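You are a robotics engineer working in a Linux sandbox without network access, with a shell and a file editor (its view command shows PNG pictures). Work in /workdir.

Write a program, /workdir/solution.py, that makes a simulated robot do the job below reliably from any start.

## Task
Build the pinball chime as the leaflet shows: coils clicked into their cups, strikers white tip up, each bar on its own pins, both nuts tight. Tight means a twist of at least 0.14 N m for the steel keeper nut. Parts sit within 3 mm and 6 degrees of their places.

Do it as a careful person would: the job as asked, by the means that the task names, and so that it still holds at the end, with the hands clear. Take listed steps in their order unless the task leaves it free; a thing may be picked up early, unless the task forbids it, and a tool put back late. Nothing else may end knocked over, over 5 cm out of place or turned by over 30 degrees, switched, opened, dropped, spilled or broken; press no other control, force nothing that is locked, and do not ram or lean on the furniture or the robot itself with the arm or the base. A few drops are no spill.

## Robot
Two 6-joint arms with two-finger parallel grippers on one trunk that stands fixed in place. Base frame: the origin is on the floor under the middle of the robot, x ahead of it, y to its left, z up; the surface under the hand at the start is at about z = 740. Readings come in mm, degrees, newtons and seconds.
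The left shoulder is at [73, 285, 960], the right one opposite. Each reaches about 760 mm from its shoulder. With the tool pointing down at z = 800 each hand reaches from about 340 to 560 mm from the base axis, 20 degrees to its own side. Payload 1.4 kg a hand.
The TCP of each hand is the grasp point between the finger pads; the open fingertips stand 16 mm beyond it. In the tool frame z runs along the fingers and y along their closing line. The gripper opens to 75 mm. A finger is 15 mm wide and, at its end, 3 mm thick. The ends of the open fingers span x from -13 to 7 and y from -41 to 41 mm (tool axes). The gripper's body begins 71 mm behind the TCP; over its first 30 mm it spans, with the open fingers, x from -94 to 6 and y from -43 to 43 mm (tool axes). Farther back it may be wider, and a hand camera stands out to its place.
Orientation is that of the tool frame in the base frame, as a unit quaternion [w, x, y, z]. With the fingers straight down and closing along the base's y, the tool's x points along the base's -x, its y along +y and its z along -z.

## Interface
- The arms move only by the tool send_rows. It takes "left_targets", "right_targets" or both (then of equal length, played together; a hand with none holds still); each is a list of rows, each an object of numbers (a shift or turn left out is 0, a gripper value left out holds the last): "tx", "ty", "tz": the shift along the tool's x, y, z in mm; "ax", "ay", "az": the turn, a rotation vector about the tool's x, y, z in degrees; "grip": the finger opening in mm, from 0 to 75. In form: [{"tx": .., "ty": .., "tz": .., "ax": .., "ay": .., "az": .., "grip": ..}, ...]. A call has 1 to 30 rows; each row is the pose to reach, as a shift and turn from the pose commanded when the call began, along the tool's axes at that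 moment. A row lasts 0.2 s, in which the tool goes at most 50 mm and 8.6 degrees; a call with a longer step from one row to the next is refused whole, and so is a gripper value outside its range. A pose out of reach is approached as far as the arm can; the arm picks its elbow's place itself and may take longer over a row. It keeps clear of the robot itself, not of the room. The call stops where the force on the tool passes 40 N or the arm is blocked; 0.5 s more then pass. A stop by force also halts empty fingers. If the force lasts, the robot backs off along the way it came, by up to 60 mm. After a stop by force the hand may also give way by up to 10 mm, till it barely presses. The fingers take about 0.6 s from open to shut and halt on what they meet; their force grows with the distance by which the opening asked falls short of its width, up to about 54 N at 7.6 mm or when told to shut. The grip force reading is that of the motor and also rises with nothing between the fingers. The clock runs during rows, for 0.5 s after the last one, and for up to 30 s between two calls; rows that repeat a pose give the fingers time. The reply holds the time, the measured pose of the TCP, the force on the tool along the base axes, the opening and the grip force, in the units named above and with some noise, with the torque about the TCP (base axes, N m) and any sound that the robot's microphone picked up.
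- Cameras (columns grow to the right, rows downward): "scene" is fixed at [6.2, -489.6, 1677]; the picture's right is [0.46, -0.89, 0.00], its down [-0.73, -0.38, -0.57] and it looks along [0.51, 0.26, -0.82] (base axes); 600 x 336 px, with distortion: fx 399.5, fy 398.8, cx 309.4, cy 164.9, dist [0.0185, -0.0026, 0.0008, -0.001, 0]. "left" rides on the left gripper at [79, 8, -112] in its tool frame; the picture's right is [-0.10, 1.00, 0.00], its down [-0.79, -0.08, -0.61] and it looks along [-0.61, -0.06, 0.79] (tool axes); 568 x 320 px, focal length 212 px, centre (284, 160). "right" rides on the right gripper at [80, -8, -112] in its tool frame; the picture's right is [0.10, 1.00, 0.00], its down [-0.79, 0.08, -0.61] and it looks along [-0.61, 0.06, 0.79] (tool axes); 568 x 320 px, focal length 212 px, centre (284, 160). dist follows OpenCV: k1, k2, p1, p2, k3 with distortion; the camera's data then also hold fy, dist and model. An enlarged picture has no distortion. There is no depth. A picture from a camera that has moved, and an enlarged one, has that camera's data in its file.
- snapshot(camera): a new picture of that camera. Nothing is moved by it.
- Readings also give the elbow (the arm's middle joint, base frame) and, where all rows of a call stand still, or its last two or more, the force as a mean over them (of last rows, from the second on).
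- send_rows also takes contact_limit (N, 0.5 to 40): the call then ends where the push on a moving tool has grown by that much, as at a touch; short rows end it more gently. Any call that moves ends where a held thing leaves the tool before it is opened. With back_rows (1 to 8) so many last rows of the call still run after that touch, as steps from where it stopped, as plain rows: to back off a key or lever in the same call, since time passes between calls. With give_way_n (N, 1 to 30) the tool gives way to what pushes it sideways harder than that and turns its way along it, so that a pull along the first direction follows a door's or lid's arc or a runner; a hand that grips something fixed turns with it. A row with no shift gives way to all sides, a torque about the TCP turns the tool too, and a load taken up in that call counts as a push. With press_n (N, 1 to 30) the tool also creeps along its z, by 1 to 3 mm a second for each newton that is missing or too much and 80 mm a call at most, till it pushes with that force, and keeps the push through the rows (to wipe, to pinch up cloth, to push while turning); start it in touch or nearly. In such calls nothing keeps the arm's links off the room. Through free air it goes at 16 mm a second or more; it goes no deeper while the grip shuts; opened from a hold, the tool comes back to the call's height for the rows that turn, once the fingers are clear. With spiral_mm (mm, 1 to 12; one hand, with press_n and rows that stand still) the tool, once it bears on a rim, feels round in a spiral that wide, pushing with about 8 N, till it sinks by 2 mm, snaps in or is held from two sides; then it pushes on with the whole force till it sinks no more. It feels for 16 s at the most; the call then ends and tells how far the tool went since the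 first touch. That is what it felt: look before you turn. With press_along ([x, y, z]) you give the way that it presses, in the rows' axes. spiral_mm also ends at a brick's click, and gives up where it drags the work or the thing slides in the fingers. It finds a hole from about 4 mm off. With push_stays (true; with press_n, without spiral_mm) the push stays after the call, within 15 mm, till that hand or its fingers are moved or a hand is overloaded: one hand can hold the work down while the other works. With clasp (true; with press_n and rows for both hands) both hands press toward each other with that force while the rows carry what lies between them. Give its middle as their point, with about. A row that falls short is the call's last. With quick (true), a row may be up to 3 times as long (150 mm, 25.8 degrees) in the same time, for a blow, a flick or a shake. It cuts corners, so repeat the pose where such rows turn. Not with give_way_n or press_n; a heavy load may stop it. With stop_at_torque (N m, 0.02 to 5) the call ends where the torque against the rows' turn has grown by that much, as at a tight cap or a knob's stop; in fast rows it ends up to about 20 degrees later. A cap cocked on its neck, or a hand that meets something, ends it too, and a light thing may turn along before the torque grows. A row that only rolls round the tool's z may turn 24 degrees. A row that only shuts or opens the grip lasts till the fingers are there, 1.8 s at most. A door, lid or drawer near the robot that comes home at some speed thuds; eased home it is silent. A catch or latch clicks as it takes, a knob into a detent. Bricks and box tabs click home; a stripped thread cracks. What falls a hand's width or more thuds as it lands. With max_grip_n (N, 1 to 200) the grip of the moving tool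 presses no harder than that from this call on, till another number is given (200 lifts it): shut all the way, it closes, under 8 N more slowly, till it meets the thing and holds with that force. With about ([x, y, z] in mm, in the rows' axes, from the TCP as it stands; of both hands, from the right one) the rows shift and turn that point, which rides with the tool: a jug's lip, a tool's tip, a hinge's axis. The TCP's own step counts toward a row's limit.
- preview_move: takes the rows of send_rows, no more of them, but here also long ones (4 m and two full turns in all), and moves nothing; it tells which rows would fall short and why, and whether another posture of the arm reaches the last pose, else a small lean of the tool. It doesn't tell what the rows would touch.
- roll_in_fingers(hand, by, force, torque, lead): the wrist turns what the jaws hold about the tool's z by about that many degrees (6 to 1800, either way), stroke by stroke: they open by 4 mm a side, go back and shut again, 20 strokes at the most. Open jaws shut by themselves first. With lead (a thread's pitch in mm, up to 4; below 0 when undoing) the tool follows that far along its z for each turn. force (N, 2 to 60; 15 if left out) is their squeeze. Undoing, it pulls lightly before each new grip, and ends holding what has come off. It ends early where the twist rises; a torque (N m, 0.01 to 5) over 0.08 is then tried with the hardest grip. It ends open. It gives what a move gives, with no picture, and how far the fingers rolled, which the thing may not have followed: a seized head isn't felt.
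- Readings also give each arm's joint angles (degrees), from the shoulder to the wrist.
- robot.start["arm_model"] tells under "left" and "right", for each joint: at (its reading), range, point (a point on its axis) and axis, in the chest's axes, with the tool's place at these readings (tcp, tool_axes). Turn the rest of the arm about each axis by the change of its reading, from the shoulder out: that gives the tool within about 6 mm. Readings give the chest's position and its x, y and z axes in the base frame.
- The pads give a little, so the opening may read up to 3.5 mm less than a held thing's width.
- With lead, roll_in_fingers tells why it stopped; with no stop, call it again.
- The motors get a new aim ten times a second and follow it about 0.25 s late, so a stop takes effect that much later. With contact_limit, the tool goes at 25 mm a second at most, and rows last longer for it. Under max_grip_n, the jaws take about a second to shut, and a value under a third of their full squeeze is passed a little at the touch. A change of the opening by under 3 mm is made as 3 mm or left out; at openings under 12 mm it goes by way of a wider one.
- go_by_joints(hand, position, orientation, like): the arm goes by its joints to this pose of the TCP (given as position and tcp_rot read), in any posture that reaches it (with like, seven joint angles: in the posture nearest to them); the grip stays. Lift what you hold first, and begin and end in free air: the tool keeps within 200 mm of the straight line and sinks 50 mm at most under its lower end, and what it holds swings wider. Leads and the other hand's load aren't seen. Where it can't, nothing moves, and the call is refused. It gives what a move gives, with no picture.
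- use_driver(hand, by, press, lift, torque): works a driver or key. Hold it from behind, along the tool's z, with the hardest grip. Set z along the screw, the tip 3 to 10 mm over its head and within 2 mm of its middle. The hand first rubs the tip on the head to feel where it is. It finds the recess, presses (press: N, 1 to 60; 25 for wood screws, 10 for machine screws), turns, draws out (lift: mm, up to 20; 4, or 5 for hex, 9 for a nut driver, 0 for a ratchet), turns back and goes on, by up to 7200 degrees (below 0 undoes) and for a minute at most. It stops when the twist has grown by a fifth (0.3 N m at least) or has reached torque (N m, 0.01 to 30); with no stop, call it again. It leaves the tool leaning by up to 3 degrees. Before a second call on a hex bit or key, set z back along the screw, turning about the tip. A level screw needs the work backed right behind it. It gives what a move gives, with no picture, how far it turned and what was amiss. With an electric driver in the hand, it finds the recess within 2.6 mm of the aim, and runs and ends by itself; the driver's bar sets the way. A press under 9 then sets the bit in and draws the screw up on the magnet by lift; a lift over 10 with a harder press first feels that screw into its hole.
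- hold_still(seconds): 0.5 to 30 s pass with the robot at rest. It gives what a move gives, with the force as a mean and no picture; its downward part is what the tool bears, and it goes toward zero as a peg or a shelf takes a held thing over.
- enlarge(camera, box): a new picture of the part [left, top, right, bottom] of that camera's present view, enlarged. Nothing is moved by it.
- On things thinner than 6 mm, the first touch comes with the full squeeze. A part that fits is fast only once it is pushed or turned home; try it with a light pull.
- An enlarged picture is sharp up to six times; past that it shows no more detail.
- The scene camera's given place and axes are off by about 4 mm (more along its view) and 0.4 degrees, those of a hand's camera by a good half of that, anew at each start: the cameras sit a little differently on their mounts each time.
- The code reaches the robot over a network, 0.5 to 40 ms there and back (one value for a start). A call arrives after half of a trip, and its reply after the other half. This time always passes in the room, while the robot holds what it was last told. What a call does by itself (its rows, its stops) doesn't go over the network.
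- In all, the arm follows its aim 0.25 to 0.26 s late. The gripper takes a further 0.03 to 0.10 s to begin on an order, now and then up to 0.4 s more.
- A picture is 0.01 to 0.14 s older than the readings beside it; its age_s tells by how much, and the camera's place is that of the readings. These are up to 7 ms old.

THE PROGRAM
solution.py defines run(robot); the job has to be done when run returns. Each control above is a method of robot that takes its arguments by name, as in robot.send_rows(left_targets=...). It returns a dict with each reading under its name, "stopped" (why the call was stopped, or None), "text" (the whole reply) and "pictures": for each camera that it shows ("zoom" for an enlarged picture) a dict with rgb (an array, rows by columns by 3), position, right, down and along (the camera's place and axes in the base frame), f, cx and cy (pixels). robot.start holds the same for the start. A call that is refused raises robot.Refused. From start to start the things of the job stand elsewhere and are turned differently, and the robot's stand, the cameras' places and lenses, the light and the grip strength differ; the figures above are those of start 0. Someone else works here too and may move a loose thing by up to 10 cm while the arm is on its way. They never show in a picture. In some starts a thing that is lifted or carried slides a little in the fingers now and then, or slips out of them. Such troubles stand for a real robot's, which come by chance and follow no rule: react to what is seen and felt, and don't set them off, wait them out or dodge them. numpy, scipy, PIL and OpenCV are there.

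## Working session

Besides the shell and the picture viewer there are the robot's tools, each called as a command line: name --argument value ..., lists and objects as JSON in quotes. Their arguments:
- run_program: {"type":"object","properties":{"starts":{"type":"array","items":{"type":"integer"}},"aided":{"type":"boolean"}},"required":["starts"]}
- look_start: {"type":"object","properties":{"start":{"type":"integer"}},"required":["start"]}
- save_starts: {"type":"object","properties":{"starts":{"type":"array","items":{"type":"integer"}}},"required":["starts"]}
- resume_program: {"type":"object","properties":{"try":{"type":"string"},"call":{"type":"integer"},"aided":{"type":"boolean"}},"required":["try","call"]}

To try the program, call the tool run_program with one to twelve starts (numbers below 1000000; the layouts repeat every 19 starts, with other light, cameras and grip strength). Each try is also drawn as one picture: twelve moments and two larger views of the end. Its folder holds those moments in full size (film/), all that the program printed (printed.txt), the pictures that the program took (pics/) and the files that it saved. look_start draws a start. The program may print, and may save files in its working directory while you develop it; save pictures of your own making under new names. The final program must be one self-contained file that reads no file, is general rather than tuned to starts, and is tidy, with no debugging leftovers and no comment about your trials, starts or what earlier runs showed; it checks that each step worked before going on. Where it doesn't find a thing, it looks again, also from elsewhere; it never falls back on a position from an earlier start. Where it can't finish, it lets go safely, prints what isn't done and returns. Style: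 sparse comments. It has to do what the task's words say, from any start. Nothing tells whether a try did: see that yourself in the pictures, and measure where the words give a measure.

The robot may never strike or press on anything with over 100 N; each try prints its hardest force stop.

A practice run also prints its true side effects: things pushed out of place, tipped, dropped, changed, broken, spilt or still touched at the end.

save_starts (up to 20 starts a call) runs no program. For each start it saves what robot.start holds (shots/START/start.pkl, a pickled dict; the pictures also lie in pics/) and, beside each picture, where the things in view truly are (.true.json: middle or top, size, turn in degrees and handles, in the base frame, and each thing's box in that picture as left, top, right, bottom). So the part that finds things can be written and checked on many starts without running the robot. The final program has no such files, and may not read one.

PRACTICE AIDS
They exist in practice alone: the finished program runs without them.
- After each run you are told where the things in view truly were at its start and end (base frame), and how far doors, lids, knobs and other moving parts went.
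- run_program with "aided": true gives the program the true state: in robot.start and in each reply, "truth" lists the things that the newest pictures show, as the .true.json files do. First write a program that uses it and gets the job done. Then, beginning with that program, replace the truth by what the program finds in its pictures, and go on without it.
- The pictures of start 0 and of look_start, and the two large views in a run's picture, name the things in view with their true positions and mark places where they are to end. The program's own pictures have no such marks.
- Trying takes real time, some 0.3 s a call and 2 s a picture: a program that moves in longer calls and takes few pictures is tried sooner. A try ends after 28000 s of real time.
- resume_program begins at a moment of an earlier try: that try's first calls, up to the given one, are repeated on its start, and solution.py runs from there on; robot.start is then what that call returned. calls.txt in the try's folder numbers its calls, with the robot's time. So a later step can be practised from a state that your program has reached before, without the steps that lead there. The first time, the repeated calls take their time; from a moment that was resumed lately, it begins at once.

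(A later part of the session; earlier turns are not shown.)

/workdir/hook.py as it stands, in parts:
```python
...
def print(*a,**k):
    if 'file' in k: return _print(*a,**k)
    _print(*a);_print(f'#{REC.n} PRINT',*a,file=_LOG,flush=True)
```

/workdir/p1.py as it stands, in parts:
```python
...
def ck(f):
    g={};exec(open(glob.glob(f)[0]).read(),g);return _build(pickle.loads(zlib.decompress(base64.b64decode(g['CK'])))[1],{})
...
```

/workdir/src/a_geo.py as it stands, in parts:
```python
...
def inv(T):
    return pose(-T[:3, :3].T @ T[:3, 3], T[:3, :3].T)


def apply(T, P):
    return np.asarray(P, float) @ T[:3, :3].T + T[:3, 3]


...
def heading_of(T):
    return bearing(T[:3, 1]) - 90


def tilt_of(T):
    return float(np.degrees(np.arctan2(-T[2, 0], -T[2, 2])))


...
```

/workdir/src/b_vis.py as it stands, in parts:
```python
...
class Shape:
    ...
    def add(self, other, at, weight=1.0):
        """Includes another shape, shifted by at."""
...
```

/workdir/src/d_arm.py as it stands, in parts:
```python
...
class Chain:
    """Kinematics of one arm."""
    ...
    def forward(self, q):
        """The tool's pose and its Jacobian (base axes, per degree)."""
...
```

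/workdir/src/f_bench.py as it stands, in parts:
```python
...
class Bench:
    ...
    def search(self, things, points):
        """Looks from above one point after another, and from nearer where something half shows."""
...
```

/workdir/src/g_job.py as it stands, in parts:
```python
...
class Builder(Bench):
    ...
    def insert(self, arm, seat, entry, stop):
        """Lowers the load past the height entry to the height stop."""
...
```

```bash
cd /workdir; cat hook.py e12.py e16.py mk.sh lg.sh view.py p1.py q2.py q8.py; ls runs | tail -30
```

```text
# ---- development hooks
import pickle as _pk, time as _tm, traceback as _tb, os as _os, functools as _ft
np.set_printoptions(precision=2,suppress=True,linewidth=220)
_LOG=open('log.txt','w')
def say(*a,both=False):
    print(*a,file=_LOG,flush=True)
    if both: print(*a)
_T={};_T0=_tm.time()
_SEEN={}
def _watch(s,r):
    for t in r.get('truth') or []:
        c=np.array(t['centre']);old=_SEEN.setdefault(t['name'],[]);v=np.r_[c,t['tilt']*.5]
        if old and min(norm(v-o) for o in old)>5 and 'B' in globals() and not any(a.load and a.load.kind in t['name'] and norm(a.read[:3,3]-c)<110 for a in B.arms):
            say(f'  #{s.n} TRUTH',t['name'],c,t['yaw'],t['tilt']);old.append(v)
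        if not old: old.append(v)
class Rec:
    def __init__(s,robot,verbose=1):
        s._r=robot;s.start=robot.start;s.Refused=robot.Refused;s.n=0;s.verbose=verbose;s.truth=robot.start.get('truth',[]);_watch(s,robot.start) if 'B' not in globals() else 0;globals()['REC']=s
    def __getattr__(s,name):
        f=getattr(s._r,name)
        def g(**k):
            t0=_tm.time();r=f(**k);_T[name]=_T.get(name,0)+_tm.time()-t0;s.n+=1;s.keys=list(r);s.truth=r.get('truth') or s.truth;_watch(s,r)
            if s.n>globals().get('STOP',1e9): raise SystemExit
            if name=='hold_still' and s.verbose<2:
                if getattr(s,'prev','')==name: say(f'   #{s.n} wait')
                if 'heard' in r['text']: say(f'   #{s.n} HEARD',[l for l in r['text'].split('\n') if 'heard' in l])
            elif name not in('snapshot','enlarge'):
                known=('left_','right_','chest ','time_s','stops so far')
                extra=[l for l in r['text'].split('\n') if not l.startswith(known) and 'joints allow' not in l and l!=r['stopped']]
                opts={a:b for a,b in k.items() if not a.endswith('_targets') and a not in('seconds','max_grip_n','stop_at_torque')}
                h='left' if 'left_targets' in k or k.get('hand')=='left' else 'right' if 'right_targets' in k or 'hand' in k else getattr(s,'h','left');s.h=h
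                rows=k.get(h+'_targets');d='' if not rows else f'{len(rows)}r {np.array(list(rows[-1].values())).round(1)}'
                if extra or r['stopped'] or opts or s.verbose>1:
                    say(f'   #{s.n} t={r.get("time_s")} {name[:9]} {h[0]} {d} {opts or ""} p={r.get(h+"_position")} F={r.get(h+"_wrist_force")} M={r.get(h+"_torque")} w={r.get(h+"_grip_width")} gf={r.get(h+"_grip_force")} q={r.get(h+"_joint angles")}',r['stopped'] or '',extra or '')
            s.prev=name;return r
        return g
def canvas(view,S=3):
    b=view.pictures[0];k0=S*212.5/b.f if b.f<1000 else 1;W,H=b.size
    M=cv2.resize(b.rgb,(int(W*k0),int(H*k0)),interpolation=cv2.INTER_CUBIC)
    F=b.f*k0;C=(b.c+.5)*k0-.5
    for p in view.pictures[1:]:
        k=F/p.f;A=np.array([[k,0,C[0]-k*p.c[0]],[0,k,C[1]-k*p.c[1]]])
        cv2.warpAffine(p.rgb,A,M.shape[1::-1],M,flags=cv2.INTER_LINEAR,borderMode=cv2.BORDER_TRANSPARENT)
    return M,F,C
def _wrap(cls,name):
    def deco(f):
        old=getattr(cls,name)
        setattr(cls,name,lambda *a,**k:f(old,*a,**k))
    return deco
def _pose(T): return np.r_[T[:3,3],rotvec(T)]
_os.makedirs('views',exist_ok=True)
def _keep(tag,view,shape,T):
    V=dict(pics=[dict(rgb=cv2.imencode('.jpg',p.rgb,[1,95])[1],f=p.f,c=p.c,pose=p.pose) for p in view.pictures],veil=view.veil,solids=[(vars(a),b) for a,b in view.solids],shape=vars(shape),T=T)
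    _pk.dump(V,open(f'views/{REC.n:04d}_{tag.replace(" ","_")}.pkl','wb'))
@_wrap(Bench,'match')
def _(old,s,arm,view,thing,T,slack):
    f=old(s,arm,view,thing,T,slack);s._fits=getattr(s,'_fits',[])+[f];return f
@_wrap(Bench,'note')
def _(old,s,arm,thing,fit):
    pre=gap(thing.T,arm.camera@fit.T) if thing.place is not None and (thing.bed or thing).place is not None else None
    old(s,arm,thing,fit);s._noted=fit
    say(f'  #{REC.n} {arm.side[0]} sees {thing.name} {fit.score:.2f} n={fit.count} d={pre} at {_pose(thing.T)}',*(['err',arm.errors] if arm not in s.trained else []))
@_wrap(Bench,'sight')
def _(old,s,arm,view,thing):
    s._fits=[];r=old(s,arm,view,thing);f=s._noted if r else max(s._fits,key=lambda f:f.score)
    if not r: say(f'  #{REC.n} MISSED',thing.name,[(round(f.score,2),f.count) for f in s._fits])
    if not r or KEEP: _keep(thing.name,view,thing.shape,f.T)
    return r
@_wrap(Bench,'discover')
def _(old,s,arm,things,*a):
    s._fits=[];r=old(s,arm,things,*a);say(f'  #{REC.n} discover',[t.name for t in things],[f'{f.score:.2f}/{f.whole:.2f}' for f in sorted(s._fits,key=lambda f:-f.whole)[:8]],r);return r
@_wrap(Bench,'candidates')
def _(old,s,arm,view,thing,centre,reach):
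    r=old(s,arm,view,thing,centre,reach)
    if not thing.period:
        say(f'  #{REC.n} CANDS',thing.name,reach,[f'{f.score:.2f}/{f.whole:.2f} l{lean_of(f.place):.0f} {apply(f.place,thing.middle).round()}' for f in r[:4]], 'truth',[(t['centre'],t['tilt']) for t in REC.truth if t['name'].endswith(thing.kind) and norm((t['centre']-centre)[:2])<reach+25 and reach<50])
        if reach<50 and r: _keep('close',view,r[0].rest.shape,r[0].T)
    return r
@_wrap(Builder,'put_down')
def _(old,s,arm,*a):
    r=old(s,arm,*a);say(f'  #{REC.n} PUT tilt {tilt_of(arm.tool):.0f} heading {heading_of(arm.tool):.0f}');return r
@_wrap(Builder,'see_load')
def _(old,s,arm,view):
    h=arm.held;r=old(s,arm,view);T=inv(arm.mount)@arm.held
    f=Fit(view,arm.load.own,T,(.01,)*6,.5)
    say(f'  #{REC.n} load {arm.load.name} {r} {f.score:.2f} n={f.count} d={gap(h,arm.held)} y={apply(arm.held,(0,0,arm.load.pinch[0]))}')
    if not r or KEEP: _keep('load',view,arm.load.own,T)
    return r
@_wrap(Builder,'offset')
def _(old,s,arm,*a):
    r=old(s,arm,*a);say(f'  #{REC.n} OFFSET',_pose(r),'F',arm.wrench);return r
@_wrap(Builder,'plan')
def _(old,s,parts,site,*a):
    t=_tm.time();r=old(s,parts,site,*a)
    p,w,spot=r;say(f'#{REC.n} PLAN',p.name,p.T[:3,3],w.arm.side,'merit',round(w.merit,2),'tilt',round(tilt_of(inv(flat(0,0,0,p.way))@w.hold)),w.hold[:3,3],'VIA' if spot is not None else '',None if spot is None else (spot[:3,3],round(lean_of(spot)),round(bearing(spot[:3,2]) if lying(spot) else yaw_of(spot))),round(_tm.time()-t,1),'s');return r
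KEEP=True

import base64 as _b64,zlib as _zl
def _state(o,memo):
    if isinstance(o,(Thing,Shape,Arm,Chain,Picture,Bench,Hand)):
        if id(o) in memo: return ('ref',id(o))
        memo[id(o)]=1
        return ('obj',id(o),type(o).__name__,{k:_state(v,memo) for k,v in vars(o).items() if k not in('robot','_fits','_noted','tones','rgb') and not(isinstance(o,Thing) and k in('rests','holds','hand'))})
    if isinstance(o,list): return ('list',[_state(v,memo) for v in o])
    if isinstance(o,dict) and any(isinstance(v,Thing) for v in o.values()): return ('dict',{k:_state(v,memo) for k,v in o.items()})
    return ('raw',o)
def _build(d,memo):
    if d[0]=='ref': return memo[d[1]]
    if d[0]=='obj':
        o=memo[d[1]]=object.__new__(globals()[d[2]])
        for k,v in d[3].items(): setattr(o,k,_build(v,memo))
        return o
    if d[0]=='list': return [_build(v,memo) for v in d[1]]
    if d[0]=='dict': return {k:_build(v,memo) for k,v in d[1].items()}
    return d[1]
def migrate(b):
    if hasattr(b,'taken'):
        P=b.taken;b.rests=P[np.abs(P[:,2]-758.5)<2];del b.taken
        for t in(b.frame,b.block): b.rests=b.rests[(np.abs(apply(inv(t.T),b.rests)[:,:2])>(120,105)).any(1)]
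def checkpoint(b,tag):
    open(f'ck_{REC.n:04d}_{tag}.txt','w').write(f"CK={_b64.b64encode(_zl.compress(_pk.dumps((REC.n,_state(b,{})))))!r}\n");say('CHECKPOINT',REC.n,tag,'t',b.arms[0].state['time_s'],'real',round(_tm.time()-_T0),{k:round(v) for k,v in _T.items()})
def begin(robot,verbose=1):
    if 'CK' not in globals():
        b=globals()['B']=Builder(Rec(robot,verbose));b.survey();checkpoint(b,'survey');return b
    r=Rec(robot,verbose);r.n,d=_pk.loads(_zl.decompress(_b64.b64decode(CK)));b=_build(d,{})
    migrate(b)
    for a in b.arms: a.robot=r;a.parked=getattr(a,'parked',None)
    globals()['B']=b;refresh(b)
    return b


def refresh(b):
    old=Arm.__init__;Arm.__init__=lambda *a:None
    try: n=Builder(REC)
    finally: Arm.__init__=old
    for t,u in zip(b.things,n.things):
        tum=getattr(t,'upright',t.own) is not t.own
        for k,v in vars(u).items():
            if k not in('bed','place','riders','level') and not(k=='last_seen' and hasattr(t,k)): setattr(t,k,v)
        if tum: t.own=t.rests[-1].shape



@_wrap(Builder,'stray')
def _(old,s,arm,nut):
    w=arm.wrench;r=old(s,arm,nut);say(f'  #{REC.n} STRAY',r,'z',round(nut.place[2,3]-NUT_SEAT,2));return r
@_wrap(Builder,'twist')
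def _(old,s,arm,nut):
    r=old(s,arm,nut);say(f'  #{REC.n} TWIST',round(r,3),arm.wrench[:3],arm.width,arm.reading('grip_force'),[t['yaw'] for t in REC.truth if 'nut' in t['name'] and norm(t['centre']-nut.T[:3,3])<20]);return r
@_wrap(Builder,'plan_strokes')
def _(old,s,nut):
    r=old(s,nut);say(f'#{REC.n} STROKES',r[0].side,r[1],r[2]-r[3]);return r
@_wrap(Builder,'let_go')
def _(old,s,arm,seat):
    s._seat=seat;return old(s,arm,seat)
@_wrap(Builder,'miss')
def _(old,s,part,off):
    if part.bed is s.frame: say(f'  #{REC.n} RESULT',part.name,_pose(off))
    return old(s,part,off)

@_wrap(Builder,'persist')
def _(old,s,action):
    r=old(s,action)
    if isinstance(r,Part): s.fitted.append(r);checkpoint(s,r.kind);s.fitted.pop()
    return r
_print=print
def print(*a,**k):
    if 'file' in k: return _print(*a,**k)
    _print(*a);_print(f'#{REC.n} PRINT',*a,file=_LOG,flush=True)
def run(robot):
    b=begin(robot,globals().get('VERBOSE',1))
    try:
        steps=list(b.steps());n=len(b.fitted)
        if n>10: print(b.screw(b.fitted[-1]))
        b.steps=lambda:steps[n:];b.survey=lambda:0
        class W: pass
        _s=_state
        def st(o,memo):
            if o is b:
                k=vars(b).pop('steps'),vars(b).pop('survey')
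                try: return _s(o,memo)
                finally: b.steps,b.survey=k
            return _s(o,memo)
        globals()['_state']=st
        b.build();b.retire();say('DONE',both=True)
    except SystemExit: pass
    except Exception: say(_tb.format_exc());print(_tb.format_exc()[-120:])
def run(robot):
    b=begin(robot)
    rng=np.random.default_rng(int(abs(b.frame.T[0,3])*1000))
    def drop(p):
        w=b.ways(p,p.T)[0];arm=w.arm
        b.pick(arm,p,w.hold);b.clear(arm)
        T=arm.tool.copy();T[:3,3]+=np.r_[rng.normal(0,15,2),0]+((-50,60,0) if rng.random()<.3 else (0,0,0))
        T=T@pose(R=rot((rng.normal(0,10),rng.choice([-1,1])*rng.uniform(25,45)*(1 if tilt_of(T)<25 else 0)+(rng.uniform(25,45) if tilt_of(T)>=25 else 0),0)))
        arm.move(b.over(arm,T));arm.load=None;p.last_seen=arm.tool[:3,3];arm.jaws(p.width+20);say('DROPPED',p.name);checkpoint(b,'drop')
    steps=list(b.steps())
    for p,k in ((b.coils[1],2),(b.strikers[1],5),(b.nuts[0],10)):
        try:
            drop(p);name,parts,seat,*h=steps[k]
            if k<10:
                b.persist(lambda:b.place(b.fetch([p],seat),seat,*h));b.fitted.append(p)
            else:
                arm=b.persist(lambda:b.fetch([p],seat));b.put_down(arm)
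            say('RECOVERED',p.name,[(t['centre'],t['tilt']) for t in REC.truth if t['name'].endswith(p.kind) and norm((t['centre']-p.T[:3,3])[:2])<25],both=True)
        except Exception as e:
            say(_tb.format_exc());print(p.name,'FAILED',e)
            for arm in b.arms:
                if arm.load: arm.load=None;arm.jaws(70)
            b.things.remove(p);b.things.append(p);p.set_on(None,flat(0,900,TABLE))
#!/bin/sh
cd /workdir; cat src/*.py hook.py "$@" > solution.py; python3 -m py_compile solution.py
#!/bin/sh
grep -v "sees \| load \|discover" /workdir/runs/$1*/log.txt | sed 's/ F \[.*//; s/  */ /g; s/send_rows . [0-9]*r \[[^]]*\]//; s/array//g; s/ M=\[[^]]*\]//; s/hand out of reach, approached as far as the arm can//; s/; the commanded pose.*//; s/{.send_rows.*//' | cut -c1-${2:-150}
import sys
from dev import *
def load(f):
    V=pickle.load(open(f,'rb'))
    def sh(d):
        s=Shape();vars(s).update(d);return s
    ps=[]
    for p in V['pics']:
        ps.append(Picture(dict(rgb=cv2.imdecode(p['rgb'],1),f=p['f'],cx=p['c'][0]+.5,cy=p['c'][1]+.5,position=p['pose'][:3,3],right=p['pose'][:3,0],down=p['pose'][:3,1],along=p['pose'][:3,2])))
    v=View(ps,V['veil']);v.solids=[(sh(a),b) for a,b in V['solids']]
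    return v,sh(V['shape']),V['T']
if __name__=='__main__':
    run=glob.glob(f'/workdir/runs/{sys.argv[1]}*')[0];size=int(sys.argv[2]);ims=[]
    for tag in sys.argv[3:]:
        whole=tag.endswith('+');raw=tag.endswith('-');tag=tag.rstrip('+-')
        f=sorted(glob.glob(f'{run}/views/*{tag}*'))[0];v,s,T=load(f)
        S=min(4,max(p.f for p in v.pictures)/v.pictures[0].f*1.3) if not whole else 2
        if raw:
            M=v.pictures[-1].rgb
        else: M=draw(v,[(s,T)],S=max(S,2),crop=not whole)
        k=size/max(M.shape[:2]);M=cv2.resize(M,None,fx=k,fy=k,interpolation=cv2.INTER_AREA if k<1 else cv2.INTER_CUBIC)
        cv2.putText(M,os.path.basename(f)[:-4],(3,14),0,.5,(255,255,0),1);ims.append(M)
    tile(ims,'/workdir/tmp/v.png',1600)
from dev import *
import time,base64,zlib
exec(open('hook.py').read().split("import base64 as _b64")[1].split('\n',1)[1].split('def checkpoint')[0])
def ck(f):
    g={};exec(open(glob.glob(f)[0]).read(),g);return _build(pickle.loads(zlib.decompress(base64.b64decode(g['CK'])))[1],{})
if __name__=='__main__':
    b=ck('runs/016*/ck_1125*')
    for s in b.strikers: s.drop=10
    for x,_,span in NOTES.values():
        r=b.plan(b.strikers,b.frame.T@flat(x,BACK_ROW-span/2,PLATE));print(r and (r[0].side,tilt_of(r[2])))
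from p1 import *
import json
def pic(f):
    d=json.load(open(f[:-4]+'.json'));d=d.get('camera',d) if isinstance(d.get('camera'),dict) else d
    d['rgb']=cv2.imread(f)[...,::-1];return Picture(d)
def round_view(run,last,arm):
    fs=sorted(glob.glob(f'runs/{run}/pics/*.png'));i=[k for k,f in enumerate(fs) if os.path.basename(f).startswith('%03d_'%last)][0]
    return [pic(f) for f in fs[i-6:i+1]]
if __name__=='__main__':
    b=ck('runs/026_start39/ck_0073*');arm=b.arms[0]
    ps=round_view('026_start39',63,arm);print([p.f for p in ps])
    v=View(ps,arm.veil());print(arm.width, ps[-1].pose[:3,3],arm.camera[:3,3])
    print(sorted(os.listdir('runs/026_start39/pics'))[60:130:2])
from p1 import *
def fresh(b):
    old=Arm.__init__;Arm.__init__=lambda *a:None
    class R: start={}
    try: n=Builder(R)
    finally: Arm.__init__=old
    for t,u in zip(b.things,n.things):
        for k,v in vars(u).items():
            if k not in('bed','place','riders','level'): setattr(t,k,v)
    migrate(b)
    for a in b.arms: a.parked=None
    return b
def dry(b):
    out=[]
    for name,parts,seat,*h in b.steps():
        if len(out)<len(b.fitted) and 0: continue
        parts=[p for p in parts if p not in b.fitted];s=''
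        try:
            for _ in range(3):
                t=time.time();p,w,spot=b.plan(parts,raised(b.frame.T@seat,parts[0].drop))
                s+=f"{w.arm.side[0]}{tilt_of(inv(flat(0,0,0,p.way))@w.hold):.0f}:{w.merit:.1f}"+(f'({time.time()-t:.0f}s)' if time.time()-t>5 else '')
                if spot is None: break
                s+=f'>{spot[:2,3].round()}{yaw_of(spot):.0f}>';p.level=TABLE;p.set_on(None,spot)
        except Hopeless: s+='NONE';p=parts[0]
        p.set_on(b.frame,raised(seat,h[2]));b.fitted.append(p)
        if p.kind=='nut':
            try: r=b.plan_strokes(p);s+=f'/{r[0].side[0]}{r[1]},{r[2]-r[3]:.0f}'
            except Hopeless: s+='/NONE'
        out.append(s)
    return ' '.join(out)
if __name__=='__main__':
    for a in sys.argv[1:]:
        print(a,dry(fresh(ck(f'runs/{a}/ck_*survey*'))),flush=True)
028_start84
028_start85
028_start87
028_start88
028_start89
028_start90
028_start91
029_start82
030_start82
031_start100
031_start101
031_start105
031_start108
031_start110
031_start111
031_start112
031_start113
031_start95
031_start96
031_start97
031_start98
032_start115
032_start119
032_start124
032_start130
032_start131
033_start115
033_start119
033_start124
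033_start130
```

```bash
cd /workdir; for s in 124; do echo == $s; ./lg.sh 033_start$s 230 | grep -v OFFSET | head -120; done
```

```text
== 124
 #1 TRUTH chime striker [ 477. -230. 773.] -82.0 0
 #1 TRUTH chime striker [ 485. -291. 773.] -82.0 0
 #1 TRUTH chime coil [ 544. -220. 781.] -82.0 0
 #1 TRUTH chime coil [ 553. -284. 781.] -82.0 0
 #1 TRUTH steel keeper nut [ 417. -273. 768.] -82.0 0
 #29 wait
 #34 wait
CHECKPOINT 72 survey t 64.3 real 56 
 #80 wait
 #93 t=94.9  p=[555.8, -213.9, 886.1] F=[-0.2, -0.7, -1.0] w=31.2 gf=58.0 q=[10.3, 66.6, 0.0, 22.1, 81.5, 91.7, 0.9] ['right : row 3 (row 3: joint 4 at its end (1 is at the shoulder); short by 2.0 mm and 3.0 degrees)']
 #94 TRUTH chime coil [ 534. -223. 781.] -83.0 0
DROPPED coil
CHECKPOINT 94 drop t 96.0 real 72 
 #97 wait
 #98 wait
 #105 CANDS coil 170 ['0.74/0.67 l0 [ 531. -226. 781.]'] truth []
 #108 wait
 #109 CANDS coil 18 ['0.81/0.77 l0 [ 529. -227. 780.]', '0.81/0.77 l0 [ 529. -227. 780.]', '0.81/0.77 l0 [ 529. -227. 780.]', '0.81/0.77 l0 [ 529. -227. 780.]'] truth [([534.0, -223.0, 781.0], 0)]
#109 PLAN coil [ 528.54 -227.37 759.84] right merit 0.59 tilt 20 [-0.68 0. 28.88] None 0.6 s
 #124 wait
 #137 TRUTH chime coil [443. -22. 860.] -66.0 1
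 #166 t=171.9  p=[434.9, -18.6, 777.9] F=[-2.0, -0.8, 16.4] w=31.2 gf=58.1 q=[37.5, 43.4, 0.0, 92.9, 20.5, 94.4, 10.8] ['heard: snap']
 #168 TRUTH chime coil [439. -28. 766.] -66.0 0
CHECKPOINT 169 coil t 178.5 real 134 
RECOVERED coil [([439.0, -28.0, 766.0], 0)]
#169 PRINT RECOVERED coil [([439.0, -28.0, 766.0], 0)]
 #176 wait
 #194 TRUTH chime striker [ 326. -156. 746.] -28.0 90
 #194 t=206.9  p=[413.7, -159.2, 909.3] F=[0.4, -0.7, -0.2] w=30.8 gf=0.0 q=[19.1, 5.9, 0.0, 118.8, 21.5, 87.0, 10.8] ['heard: thud']
DROPPED striker
CHECKPOINT 194 drop t 206.9 real 157 
 #195 TRUTH chime striker [ 278. -131. 746.] 152.0 90
 #203 CANDS striker 170 ['0.55/0.26 l0 [ 524. -159. 789.]'] truth []
 #206 wait
 #213 CANDS striker 170 ['0.73/0.31 l0 [ 460. -174. 788.]', '0.62/0.37 l0 [377. -85. 767.]', '0.63/0.27 l0 [ 526. -163. 789.]', '0.58/0.25 l0 [353. 4. 767.]'] truth []
 #222 CANDS striker 170 ['0.76/0.67 l90 [ 273. -131. 746.]'] truth []
 #225 wait
 #226 CANDS striker 18 ['0.74/0.58 l90 [ 273. -129. 747.]', '0.60/0.44 l90 [ 270. -136. 745.]', '0.63/0.40 l90 [ 277. -121. 746.]', '0.59/0.38 l90 [ 278. -120. 745.]'] truth [([278.0, -131.0, 746.0], 90)]
#226 PLAN striker [ 286.17 -103.78 747.07] right merit 0.42 tilt -55 [ 6.55 0. 50.59] VIA (([300., -20., 740.]), 0, -2) 1.7 s
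 #246 TRUTH chime striker [311. -16. 861.] -41.0 6
 #250 t=268.1  p=[290.0, -7.1, 869.2] F=[0.4, -0.1, 0.3] w=9.9 gf=29.3 q=[76.0, 42.6, 0.0, 96.5, 59.7, 138.7, -68.1] ["right : row 4 (row 4: the arm would meet the robot's body; short by 15.0 mm and 1.0 degrees)"]
 #254 t=269.9  p=[290.0, -7.1, 869.2] F=[-0.3, 0.6, -0.3] w=9.9 gf=29.1 q=[76.0, 42.6, 0.0, 96.5, 59.7, 138.7, -68.1] ["right : row 1 (row 1: the arm would meet the robot's body; short by 5.0 mm and 0.0 degrees)"]
 #255 t=271.1  p=[289.8, -7.4, 868.1] F=[0.6, -0.8, -0.8] w=9.9 gf=29.2 q=[76.0, 42.7, 0.0, 96.5, 59.7, 138.7, -68.1] ["right : row 3 (row 3: the arm would meet the robot's body; short by 3.0 mm and 0.0 degrees)"]
 #256 t=272.2  p=[289.8, -7.4, 868.1] F=[-0.1, -0.8, -0.2] w=9.9 gf=29.3 q=[76.0, 42.7, 0.0, 96.5, 59.7, 138.7, -68.1] ["right : row 3 (row 3: the arm would meet the robot's body; short by 4.0 mm and 0.0 degrees)"]
 #257 t=273.3  p=[289.8, -7.4, 868.1] F=[-1.0, -1.3, 0.3] w=9.9 gf=29.0 q=[76.0, 42.7, 0.0, 96.5, 59.7, 138.7, -68.1] ["right : row 3 (row 3: the arm would meet the robot's body; short by 4.0 mm and 0.0 degrees)"]
 #258 t=274.4  p=[289.7, -7.3, 868.1] F=[-0.4, -0.7, 0.2] w=9.9 gf=28.9 q=[76.0, 42.7, 0.0, 96.5, 59.7, 138.7, -68.1] ["right : row 3 (row 3: the arm would meet the robot's body; short by 4.0 mm and 0.0 degrees)"]
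 #259 t=275.6  p=[289.7, -7.3, 868.1] F=[-0.4, -1.0, -0.4] w=9.9 gf=28.8 q=[76.0, 42.7, 0.0, 96.4, 59.7, 138.7, -68.1] ["right : row 3 (row 3: the arm would meet the robot's body; short by 4.0 mm and 0.0 degrees)"]
 #260 t=276.7  p=[289.7, -7.3, 868.1] F=[-0.8, -1.4, 0.4] w=9.9 gf=29.0 q=[76.0, 42.7, 0.0, 96.4, 59.7, 138.7, -68.1] ["right : row 3 (row 3: the arm would meet the robot's body; short by 4.0 mm and 0.0 degrees)"]
 #261 t=277.8  p=[289.7, -7.3, 868.1] F=[0.5, -0.8, -0.1] w=9.9 gf=28.6 q=[76.0, 42.7, 0.0, 96.4, 59.7, 138.7, -68.1] ["right : row 3 (row 3: the arm would meet the robot's body; short by 4.0 mm and 0.0 degrees)"]
 #262 t=278.9  p=[289.7, -7.3, 868.1] F=[0.3, -0.4, -0.1] w=9.9 gf=28.8 q=[76.0, 42.7, 0.0, 96.4, 59.7, 138.7, -68.1] ["right : row 3 (row 3: the arm would meet the robot's body; short by 4.0 mm and 0.0 degrees)"]
#262 PRINT Trying again: the striker did not get down to the table.
 #268 t=285.9  p=[286.8, -9.2, 879.7] F=[0.1, -0.4, -0.4] w=9.9 gf=29.1 q=[76.9, 43.9, 0.0, 94.9, 63.7, 142.3, -61.4] ["right : row 3 (row 3: the arm would meet the robot's body; short by 6.0 mm and 0.0 degrees)"]
 #272 t=287.7  p=[286.8, -9.2, 879.8] F=[0.2, -1.0, 0.2] w=9.9 gf=29.0 q=[76.9, 43.9, 0.0, 94.9, 63.7, 142.3, -61.4] ["right : row 1 (row 1: the arm would meet the robot's body; short by 5.0 mm and 0.0 degrees)"]
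 #273 t=288.9  p=[286.8, -9.2, 879.8] F=[0.3, 0.1, 0.4] w=9.9 gf=29.2 q=[76.9, 43.9, 0.0, 94.9, 63.7, 142.3, -61.4] ["right : row 3 (row 3: the arm would meet the robot's body; short by 4.0 mm and 0.0 degrees)"]
 #274 t=290.0  p=[286.8, -9.2, 879.7] F=[0.0, 0.5, 0.8] w=9.9 gf=29.7 q=[76.9, 43.9, 0.0, 94.9, 63.7, 142.3, -61.4] ["right : row 3 (row 3: the arm would meet the robot's body; short by 4.0 mm and 0.0 degrees)"]
 #275 t=291.1  p=[286.8, -9.2, 879.7] F=[-0.8, 0.0, 0.2] w=9.9 gf=29.2 q=[76.9, 43.9, 0.0, 94.9, 63.7, 142.3, -61.4] ["right : row 3 (row 3: the arm would meet the robot's body; short by 4.0 mm and 0.0 degrees)"]
 #276 t=292.2  p=[286.8, -9.3, 879.7] F=[-0.6, 0.4, 0.2] w=9.9 gf=28.7 q=[76.9, 43.9, 0.0, 94.9, 63.7, 142.3, -61.4] ["right : row 3 (row 3: the arm would meet the robot's body; short by 4.0 mm and 0.0 degrees)"]
 #277 t=293.4  p=[286.8, -9.3, 879.7] F=[0.6, -0.3, -0.2] w=9.9 gf=29.3 q=[76.9, 43.9, 0.0, 94.9, 63.7, 142.3, -61.4] ["right : row 3 (row 3: the arm would meet the robot's body; short by 4.0 mm and 0.0 degrees)"]
 #278 t=294.5  p=[286.8, -9.3, 879.7] F=[0.3, 0.3, 0.7] w=9.9 gf=29.3 q=[76.9, 43.9, 0.0, 94.9, 63.7, 142.3, -61.4] ["right : row 3 (row 3: the arm would meet the robot's body; short by 4.0 mm and 0.0 degrees)"]
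 #279 t=295.6  p=[286.8, -9.3, 879.6] F=[0.0, -0.3, -0.4] w=9.9 gf=29.4 q=[76.9, 43.9, 0.0, 94.9, 63.7, 142.3, -61.4] ["right : row 3 (row 3: the arm would meet the robot's body; short by 4.0 mm and 0.0 degrees)"]
 #280 t=296.7  p=[286.8, -9.3, 879.6] F=[0.5, -0.5, 0.1] w=9.9 gf=29.8 q=[76.9, 43.9, 0.0, 94.9, 63.7, 142.3, -61.4] ["right : row 3 (row 3: the arm would meet the robot's body; short by 4.0 mm and 0.0 degrees)"]
#280 PRINT Trying again: the striker did not get down to the table.
 #287 t=304.2  p=[286.2, -9.8, 879.6] F=[0.5, 0.2, 1.0] w=9.9 gf=29.2 q=[77.0, 43.5, 0.0, 95.3, 63.5, 142.0, -61.9] ["right : row 3 (row 3: the arm would meet the robot's body; short by 7.0 mm and 0.0 degrees)"]
 #289 wait
 #292 t=307.0  p=[286.9, -10.1, 879.2] F=[-0.2, -0.9, 0.7] w=9.9 gf=29.0 q=[76.8, 43.5, 0.0, 95.3, 63.3, 142.0, -62.0] ["right : row 1 (row 1: the arm would meet the robot's body; short by 3.0 mm and 0.0 degrees)"]
 #293 t=308.1  p=[286.8, -10.1, 879.3] F=[0.9, 0.6, -0.1] w=9.9 gf=29.6 q=[76.8, 43.5, 0.0, 95.3, 63.3, 142.0, -61.9] ["right : row 3 (row 3: the arm would meet the robot's body; short by 4.0 mm and 0.0 degrees)"]
 #294 t=309.3  p=[286.8, -10.1, 879.3] F=[0.1, -1.3, 0.6] w=9.9 gf=29.6 q=[76.8, 43.5, 0.0, 95.3, 63.3, 142.0, -61.9] ["right : row 3 (row 3: the arm would meet the robot's body; short by 4.0 mm and 0.0 degrees)"]
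 #295 t=310.4  p=[286.8, -10.1, 879.2] F=[0.1, -0.3, -0.2] w=9.9 gf=29.5 q=[76.8, 43.5, 0.0, 95.3, 63.3, 142.0, -61.9] ["right : row 3 (row 3: the arm would meet the robot's body; short by 4.0 mm and 0.0 degrees)"]
 #296 t=311.5  p=[286.8, -10.1, 879.2] F=[-1.0, -1.3, 0.3] w=9.9 gf=28.9 q=[76.8, 43.5, 0.0, 95.3, 63.3, 142.0, -61.9] ["right : row 3 (row 3: the arm would meet the robot's body; short by 4.0 mm and 0.0 degrees)"]
 #297 t=312.6  p=[286.9, -10.1, 879.2] F=[0.2, -1.0, -0.4] w=9.9 gf=29.1 q=[76.8, 43.5, 0.0, 95.3, 63.3, 142.0, -61.9] ["right : row 3 (row 3: the arm would meet the robot's body; short by 4.0 mm and 0.0 degrees)"]
 #298 t=313.7  p=[286.9, -10.2, 879.2] F=[0.0, -0.5, 0.5] w=9.9 gf=29.4 q=[76.8, 43.5, 0.0, 95.3, 63.3, 142.0, -61.9] ["right : row 3 (row 3: the arm would meet the robot's body; short by 4.0 mm and 0.0 degrees)"]
 #299 t=314.9  p=[286.9, -10.2, 879.2] F=[-0.6, -0.3, -0.8] w=9.9 gf=28.4 q=[76.8, 43.5, 0.0, 95.3, 63.3, 142.0, -61.9] ["right : row 3 (row 3: the arm would meet the robot's body; short by 4.0 mm and 0.0 degrees)"]
 #300 t=316.0  p=[287.0, -10.1, 878.9] F=[0.3, 0.1, 0.1] w=9.9 gf=28.9 q=[76.8, 43.6, 0.0, 95.3, 63.3, 142.0, -61.9] ["right : row 3 (row 3: the arm would meet the robot's body; short by 4.0 mm and 0.0 degrees)"]
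#300 PRINT Trying again: the striker did not get down to the table.
 #307 t=323.5  p=[285.5, -10.4, 879.3] F=[1.2, -4.0, 0.7] w=9.9 gf=29.3 q=[77.1, 43.3, 0.0, 95.8, 62.9, 142.1, -61.7] ["right : row 3 (row 3: the arm would meet the robot's body; short by 11.0 mm and 0.0 degrees)"]
 #309 wait
 #312 t=326.4  p=[287.3, -10.9, 878.1] F=[-0.9, 3.8, -1.4] w=9.9 gf=28.4 q=[76.8, 43.5, 0.0, 95.7, 62.9, 142.1, -61.8] ["right : row 1 (row 1: the arm would meet the robot's body; short by 4.0 mm and 0.0 degrees)"]
 #313 t=327.5  p=[286.5, -10.7, 877.7] F=[-0.3, 0.2, 0.1] w=9.9 gf=29.3 q=[76.9, 43.6, 0.0, 95.7, 62.9, 142.1, -61.8] ["right : row 3 (row 3: the arm would meet the robot's body; short by 4.0 mm and 0.0 degrees)"]
 #314 t=328.6  p=[286.5, -10.7, 877.7] F=[-0.4, 1.0, -0.5] w=9.9 gf=29.0 q=[76.9, 43.6, 0.0, 95.7, 62.9, 142.1, -61.8] ["right : row 3 (row 3: the arm would meet the robot's body; short by 4.0 mm and 0.0 degrees)"]
 #315 t=329.7  p=[286.5, -10.7, 877.7] F=[0.1, 0.0, 0.4] w=9.9 gf=29.3 q=[76.9, 43.6, 0.0, 95.7, 62.9, 142.1, -61.8] ["right : row 3 (row 3: the arm would meet the robot's body; short by 4.0 mm and 0.0 degrees)"]
 #316 t=330.8  p=[286.5, -10.7, 877.7] F=[0.0, 0.6, -0.3] w=9.9 gf=28.9 q=[76.9, 43.6, 0.0, 95.7, 62.9, 142.1, -61.8] ["right : row 3 (row 3: the arm would meet the robot's body; short by 4.0 mm and 0.0 degrees)"]
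 #317 t=332.0  p=[286.5, -10.7, 877.7] F=[-0.6, 0.7, -0.1] w=9.9 gf=29.1 q=[76.9, 43.6, 0.0, 95.7, 62.9, 142.1, -61.8] ["right : row 3 (row 3: the arm would meet the robot's body; short by 4.0 mm and 0.0 degrees)"]
 #318 t=333.1  p=[286.5, -10.7, 877.7] F=[-0.4, 0.9, -0.5] w=9.9 gf=29.3 q=[76.9, 43.6, 0.0, 95.7, 62.9, 142.1, -61.8] ["right : row 3 (row 3: the arm would meet the robot's body; short by 4.0 mm and 0.0 degrees)"]
 #319 t=334.2  p=[286.5, -10.7, 877.7] F=[-1.0, 0.4, -0.1] w=9.9 gf=29.5 q=[76.9, 43.6, 0.0, 95.7, 62.9, 142.1, -61.8] ["right : row 3 (row 3: the arm would meet the robot's body; short by 4.0 mm and 0.0 degrees)"]
 #320 t=335.3  p=[286.5, -10.8, 877.7] F=[0.3, 0.1, -0.2] w=9.9 gf=28.7 q=[76.9, 43.6, 0.0, 95.7, 62.9, 142.1, -61.8] ["right : row 3 (row 3: the arm would meet the robot's body; short by 4.0 mm and 0.0 degrees)"]
#320 PRINT Trying again: the striker did not get down to the table.
 #327 t=344.0  p=[297.6, -50.4, 849.1] F=[-0.2, -0.2, 1.0] w=9.9 gf=29.2 q=[72.9, 44.7, 0.0, 102.2, 57.4, 141.3, -59.7] ["right : row 6 (row 6: the arm would meet the robot's body; short by 8.0 mm and 0.0 degrees)"]
 #331 t=346.0  p=[297.8, -50.7, 847.5] F=[-0.8, 0.1, 0.3] w=9.9 gf=29.2 q=[72.8, 45.0, 0.0, 102.2, 57.2, 141.3, -59.8] ["right : row 2 (row 2: the arm would meet the robot's body; short by 10.0 mm and 0.0 degrees)"]
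 #332 t=347.1  p=[297.8, -50.7, 847.5] F=[0.3, -0.9, 0.2] w=9.9 gf=29.3 q=[72.8, 45.0, 0.0, 102.2, 57.2, 141.3, -59.8] ["right : row 3 (row 3: the arm would meet the robot's body; short by 4.0 mm and 0.0 degrees)"]
 #333 t=348.3  p=[297.8, -50.7, 847.4] F=[-0.2, -0.6, -0.7] w=9.9 gf=28.9 q=[72.8, 45.0, 0.0, 102.2, 57.2, 141.3, -59.8] ["right : row 3 (row 3: the arm would meet the robot's body; short by 4.0 mm and 0.0 degrees)"]
 #334 t=349.4  p=[297.8, -50.7, 847.4] F=[0.3, -0.3, -0.2] w=9.9 gf=29.3 q=[72.8, 45.0, 0.0, 102.2, 57.2, 141.3, -59.8] ["right : row 3 (row 3: the arm would meet the robot's body; short by 4.0 mm and 0.0 degrees)"]
 #335 t=350.5  p=[297.8, -50.7, 847.4] F=[-0.3, -0.8, 0.5] w=9.9 gf=29.2 q=[72.8, 45.0, 0.0, 102.2, 57.2, 141.3, -59.8] ["right : row 3 (row 3: the arm would meet the robot's body; short by 4.0 mm and 0.0 degrees)"]
 #336 t=351.6  p=[297.8, -50.7, 847.4] F=[0.1, -0.1, -0.6] w=9.9 gf=29.2 q=[72.8, 45.0, 0.0, 102.2, 57.2, 141.3, -59.8] ["right : row 3 (row 3: the arm would meet the robot's body; short by 4.0 mm and 0.0 degrees)"]
 #337 t=352.8  p=[297.8, -50.7, 847.4] F=[-0.8, -0.3, 0.4] w=9.9 gf=28.7 q=[72.8, 45.0, 0.0, 102.2, 57.2, 141.3, -59.8] ["right : row 3 (row 3: the arm would meet the robot's body; short by 4.0 mm and 0.0 degrees)"]
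 #338 t=353.9  p=[297.8, -50.7, 847.4] F=[-0.1, 0.0, -0.8] w=9.9 gf=28.8 q=[72.8, 45.0, 0.0, 102.2, 57.2, 141.3, -59.8] ["right : row 3 (row 3: the arm would meet the robot's body; short by 4.0 mm and 0.0 degrees)"]
 #339 t=355.0  p=[297.8, -50.7, 847.4] F=[-0.8, -1.0, -0.2] w=9.9 gf=29.2 q=[72.8, 45.0, 0.0, 102.2, 57.2, 141.3, -59.8] ["right : row 3 (row 3: the arm would meet the robot's body; short by 4.0 mm and 0.0 degrees)"]
#339 PRINT Trying again: the striker did not get down to the table.
 #346 t=363.3  p=[297.4, -51.5, 847.7] F=[-0.1, 0.8, 0.8] w=9.9 gf=29.2 q=[72.8, 44.5, 0.0, 102.7, 56.7, 141.1, -59.5] ["right : row 6 (row 6: the arm would meet the robot's body; short by 8.0 mm and 0.0 degrees)"]
 #350 t=365.1  p=[297.2, -51.4, 847.4] F=[-1.0, -0.7, 0.9] w=9.9 gf=28.9 q=[72.8, 44.6, 0.0, 102.7, 56.7, 141.1, -59.5] ["right : row 1 (row 1: the arm would meet the robot's body; short by 3.0 mm and 0.0 degrees)"]
 #351 t=366.2  p=[297.2, -51.5, 847.4] F=[-0.8, -0.1, -0.4] w=9.9 gf=28.6 q=[72.8, 44.6, 0.0, 102.7, 56.7, 141.1, -59.5] ["right : row 3 (row 3: the arm would meet the robot's body; short by 3.0 mm and 0.0 degrees)"]
 #352 t=367.4  p=[297.2, -51.5, 847.4] F=[-0.1, -0.2, 0.4] w=9.9 gf=28.9 q=[72.8, 44.6, 0.0, 102.7, 56.7, 141.1, -59.5] ["right : row 3 (row 3: the arm would meet the robot's body; short by 4.0 mm and 0.0 degrees)"]
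 #353 t=368.5  p=[297.2, -51.5, 847.4] F=[-0.1, 0.4, 0.0] w=9.9 gf=28.9 q=[72.8, 44.6, 0.0, 102.7, 56.7, 141.1, -59.5] ["right : row 3 (row 3: the arm would meet the robot's body; short by 4.0 mm and 0.0 degrees)"]
 #354 t=369.6  p=[297.2, -51.5, 847.4] F=[-0.4, 0.1, 0.7] w=9.9 gf=28.9 q=[72.8, 44.6, 0.0, 102.7, 56.7, 141.1, -59.5] ["right : row 3 (row 3: the arm would meet the robot's body; short by 4.0 mm and 0.0 degrees)"]
 #355 t=370.7  p=[297.2, -51.5, 847.4] F=[-1.1, -0.2, -0.2] w=9.9 gf=29.4 q=[72.8, 44.6, 0.0, 102.7, 56.7, 141.1, -59.5] ["right : row 3 (row 3: the arm would meet the robot's body; short by 4.0 mm and 0.0 degrees)"]
 #356 t=371.8  p=[297.2, -51.5, 847.4] F=[-0.4, -0.2, -0.4] w=9.9 gf=28.6 q=[72.8, 44.6, 0.0, 102.7, 56.7, 141.1, -59.5] ["right : row 3 (row 3: the arm would meet the robot's body; short by 4.0 mm and 0.0 degrees)"]
 #357 t=373.0  p=[297.2, -51.5, 847.3] F=[-0.9, 0.0, 0.4] w=9.9 gf=28.9 q=[72.8, 44.6, 0.0, 102.7, 56.7, 141.1, -59.5] ["right : row 3 (row 3: the arm would meet the robot's body; short by 4.0 mm and 0.0 degrees)"]
 #358 t=373.9  p=[297.2, -51.5, 847.3] F=[0.3, 0.0, 0.5] w=9.9 gf=29.5 q=[72.8, 44.6, 0.0, 102.7, 56.7, 141.1, -59.5] ["right : row 2 (row 2: the arm would meet the robot's body; short by 3.0 mm and 0.0 degrees)"]
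#358 PRINT Trying again: the striker did not get down to the table.
 #365 t=382.0  p=[297.8, -50.7, 848.0] F=[-0.6, 0.2, 1.2] w=9.9 gf=28.7 q=[72.8, 44.9, 0.0, 102.2, 57.2, 141.3, -59.6] ["right : row 5 (row 5: the arm would meet the robot's body; short by 5.0 mm and 0.0 degrees)"]
 #369 t=383.8  p=[297.5, -50.4, 847.8] F=[0.1, 0.1, -0.5] w=9.9 gf=28.7 q=[72.9, 44.9, 0.0, 102.3, 57.1, 141.3, -59.5] ["right : row 1 (row 1: the arm would meet the robot's body; short by 3.0 mm and 0.0 degrees)"]
 #370 t=384.9  p=[297.5, -50.4, 847.8] F=[0.0, 0.1, -0.3] w=9.9 gf=29.1 q=[72.9, 44.9, 0.0, 102.3, 57.1, 141.3, -59.5] ["right : row 3 (row 3: the arm would meet the robot's body; short by 4.0 mm and 0.0 degrees)"]
 #371 t=386.0  p=[297.5, -50.5, 847.8] F=[-0.4, -1.0, 0.3] w=9.9 gf=28.5 q=[72.9, 44.9, 0.0, 102.3, 57.1, 141.3, -59.5] ["right : row 3 (row 3: the arm would meet the robot's body; short by 4.0 mm and 0.0 degrees)"]
 #372 t=387.1  p=[297.5, -50.5, 847.8] F=[0.2, 0.1, -0.2] w=9.9 gf=28.9 q=[72.9, 44.9, 0.0, 102.3, 57.1, 141.3, -59.5] ["right : row 3 (row 3: the arm would meet the robot's body; short by 4.0 mm and 0.0 degrees)"]
 #373 t=388.3  p=[297.5, -50.5, 847.7] F=[0.1, 0.1, 1.0] w=9.9 gf=28.7 q=[72.9, 44.9, 0.0, 102.3, 57.1, 141.3, -59.5] ["right : row 3 (row 3: the arm would meet the robot's body; short by 4.0 mm and 0.0 degrees)"]
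 #374 t=389.4  p=[297.5, -50.5, 847.7] F=[-0.3, 0.7, 0.9] w=9.9 gf=28.3 q=[72.9, 44.9, 0.0, 102.3, 57.1, 141.3, -59.5] ["right : row 3 (row 3: the arm would meet the robot's body; short by 5.0 mm and 0.0 degrees)"]
 #375 t=390.5  p=[297.5, -50.5, 847.7] F=[0.1, 0.3, -0.2] w=9.9 gf=29.0 q=[72.9, 44.9, 0.0, 102.3, 57.1, 141.3, -59.5] ["right : row 3 (row 3: the arm would meet the robot's body; short by 4.0 mm and 0.0 degrees)"]
 #376 t=391.6  p=[297.5, -50.6, 847.7] F=[0.3, 0.3, -0.3] w=9.9 gf=28.8 q=[72.9, 44.9, 0.0, 102.3, 57.1, 141.3, -59.5] ["right : row 3 (row 3: the arm would meet the robot's body; short by 4.0 mm and 0.0 degrees)"]
 #377 t=392.8  p=[297.5, -50.6, 847.7] F=[-0.7, -0.5, 0.2] w=9.9 gf=28.2 q=[72.9, 44.9, 0.0, 102.3, 57.1, 141.3, -59.5] ["right : row 3 (row 3: the arm would meet the robot's body; short by 4.0 mm and 0.0 degrees)"]
#377 PRINT Trying again: the striker did not get down to the table.
 #384 t=401.3  p=[286.8, -11.1, 878.2] F=[-0.5, -3.6, 0.5] w=9.9 gf=29.1 q=[76.8, 43.1, 0.0, 96.1, 62.3, 141.9, -61.8] ["right : row 3 (row 3: the arm would meet the robot's body; short by 9.0 mm and 0.0 degrees)"]
```

```bash
cd /workdir; grep -h "would meet" runs/*/log.txt | sed 's/.*\(left\|right\) hand.*would meet\([^;]*\);.*/\1 \2/' | sort | uniq -c | sort -rn | head; cat > tmp/body.py <<'E'
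import sys;sys.path.insert(0,'/workdir')
from p1 import *
import re
b=ck('runs/033_start124/ck_0072*')
seen=set()
for f in glob.glob('runs/*/log.txt'):
    for l in open(f):
        if 'would meet' in l and 'q=[' in l:
            side='left' if 'left hand' in l else 'right';a=b.arms[side=='right']
            q=np.array(eval(re.search(r'q=(\[[^]]*\])',l).group(1)))[Chain.JOINTS]
            T=a.chain.forward(q)[0];key=(side,*(q//6))
            if key in seen: continue
            seen.add(key)
            print(f[5:17],side,q,'tcp',T[:3,3].round(),'tilt',round(tilt_of(T)),'hd',round(heading_of(T)),'wrist',apply(T,apply(inv(a.chain.tool),a.chain.points[5])).round(),'cam',(T@a.mount)[:3,3].round())
a=b.arms[1];print(apply(inv(a.chain.tool),a.chain.points))
E
python3 tmp/body.py
```

```text
     82 right  the robot's body
     16 left  the robot's body
      8 right  the other arm
      3 left  the other arm
033_start124 right [ 76.   42.6  96.5  59.7 138.7 -68.1] tcp [289.  -7. 869.] tilt -51 hd -208 wrist [176.  55. 917.] cam [ 261.   24. 1004.]
033_start124 right [ 76.9  43.9  94.9  63.7 142.3 -61.4] tcp [287. -10. 880.] tilt -56 hd -210 wrist [172.  57. 917.] cam [ 248.   22. 1012.]
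033_start124 right [ 72.9  44.7 102.2  57.4 141.3 -59.7] tcp [297. -51. 849.] tilt -55 hd -215 wrist [189.  26. 888.] cam [263. -15. 982.]
033_start124 right [ 76.8  43.1  96.1  62.3 141.9 -61.8] tcp [287. -11. 878.] tilt -55 hd -210 wrist [172.  54. 918.] cam [ 248.   18. 1011.]
033_start124 right [ 28.2 -16.9 135.3  59.1  90.2   1.9] tcp [ 195. -227.  907.] tilt 3 hd 26 wrist [ 229. -210. 1040.] cam [ 122. -273. 1019.]
033_start130 left [ 74.7  57.5  58.5  79.3 121.3 -57.6] tcp [283. -69. 865.] tilt -34 hd -137 wrist [ 199. -141.  948.] cam [ 288.  -68. 1005.]
[[ 181.5   186.96   70.04]
 [ 166.01  173.86   29.3 ]
 [ 151.79  158.9  -233.94]
 [ -43.53   -0.58 -240.32]
 [ -74.55  -25.06 -166.32]
 [ -43.96   -0.02 -131.02]]
```

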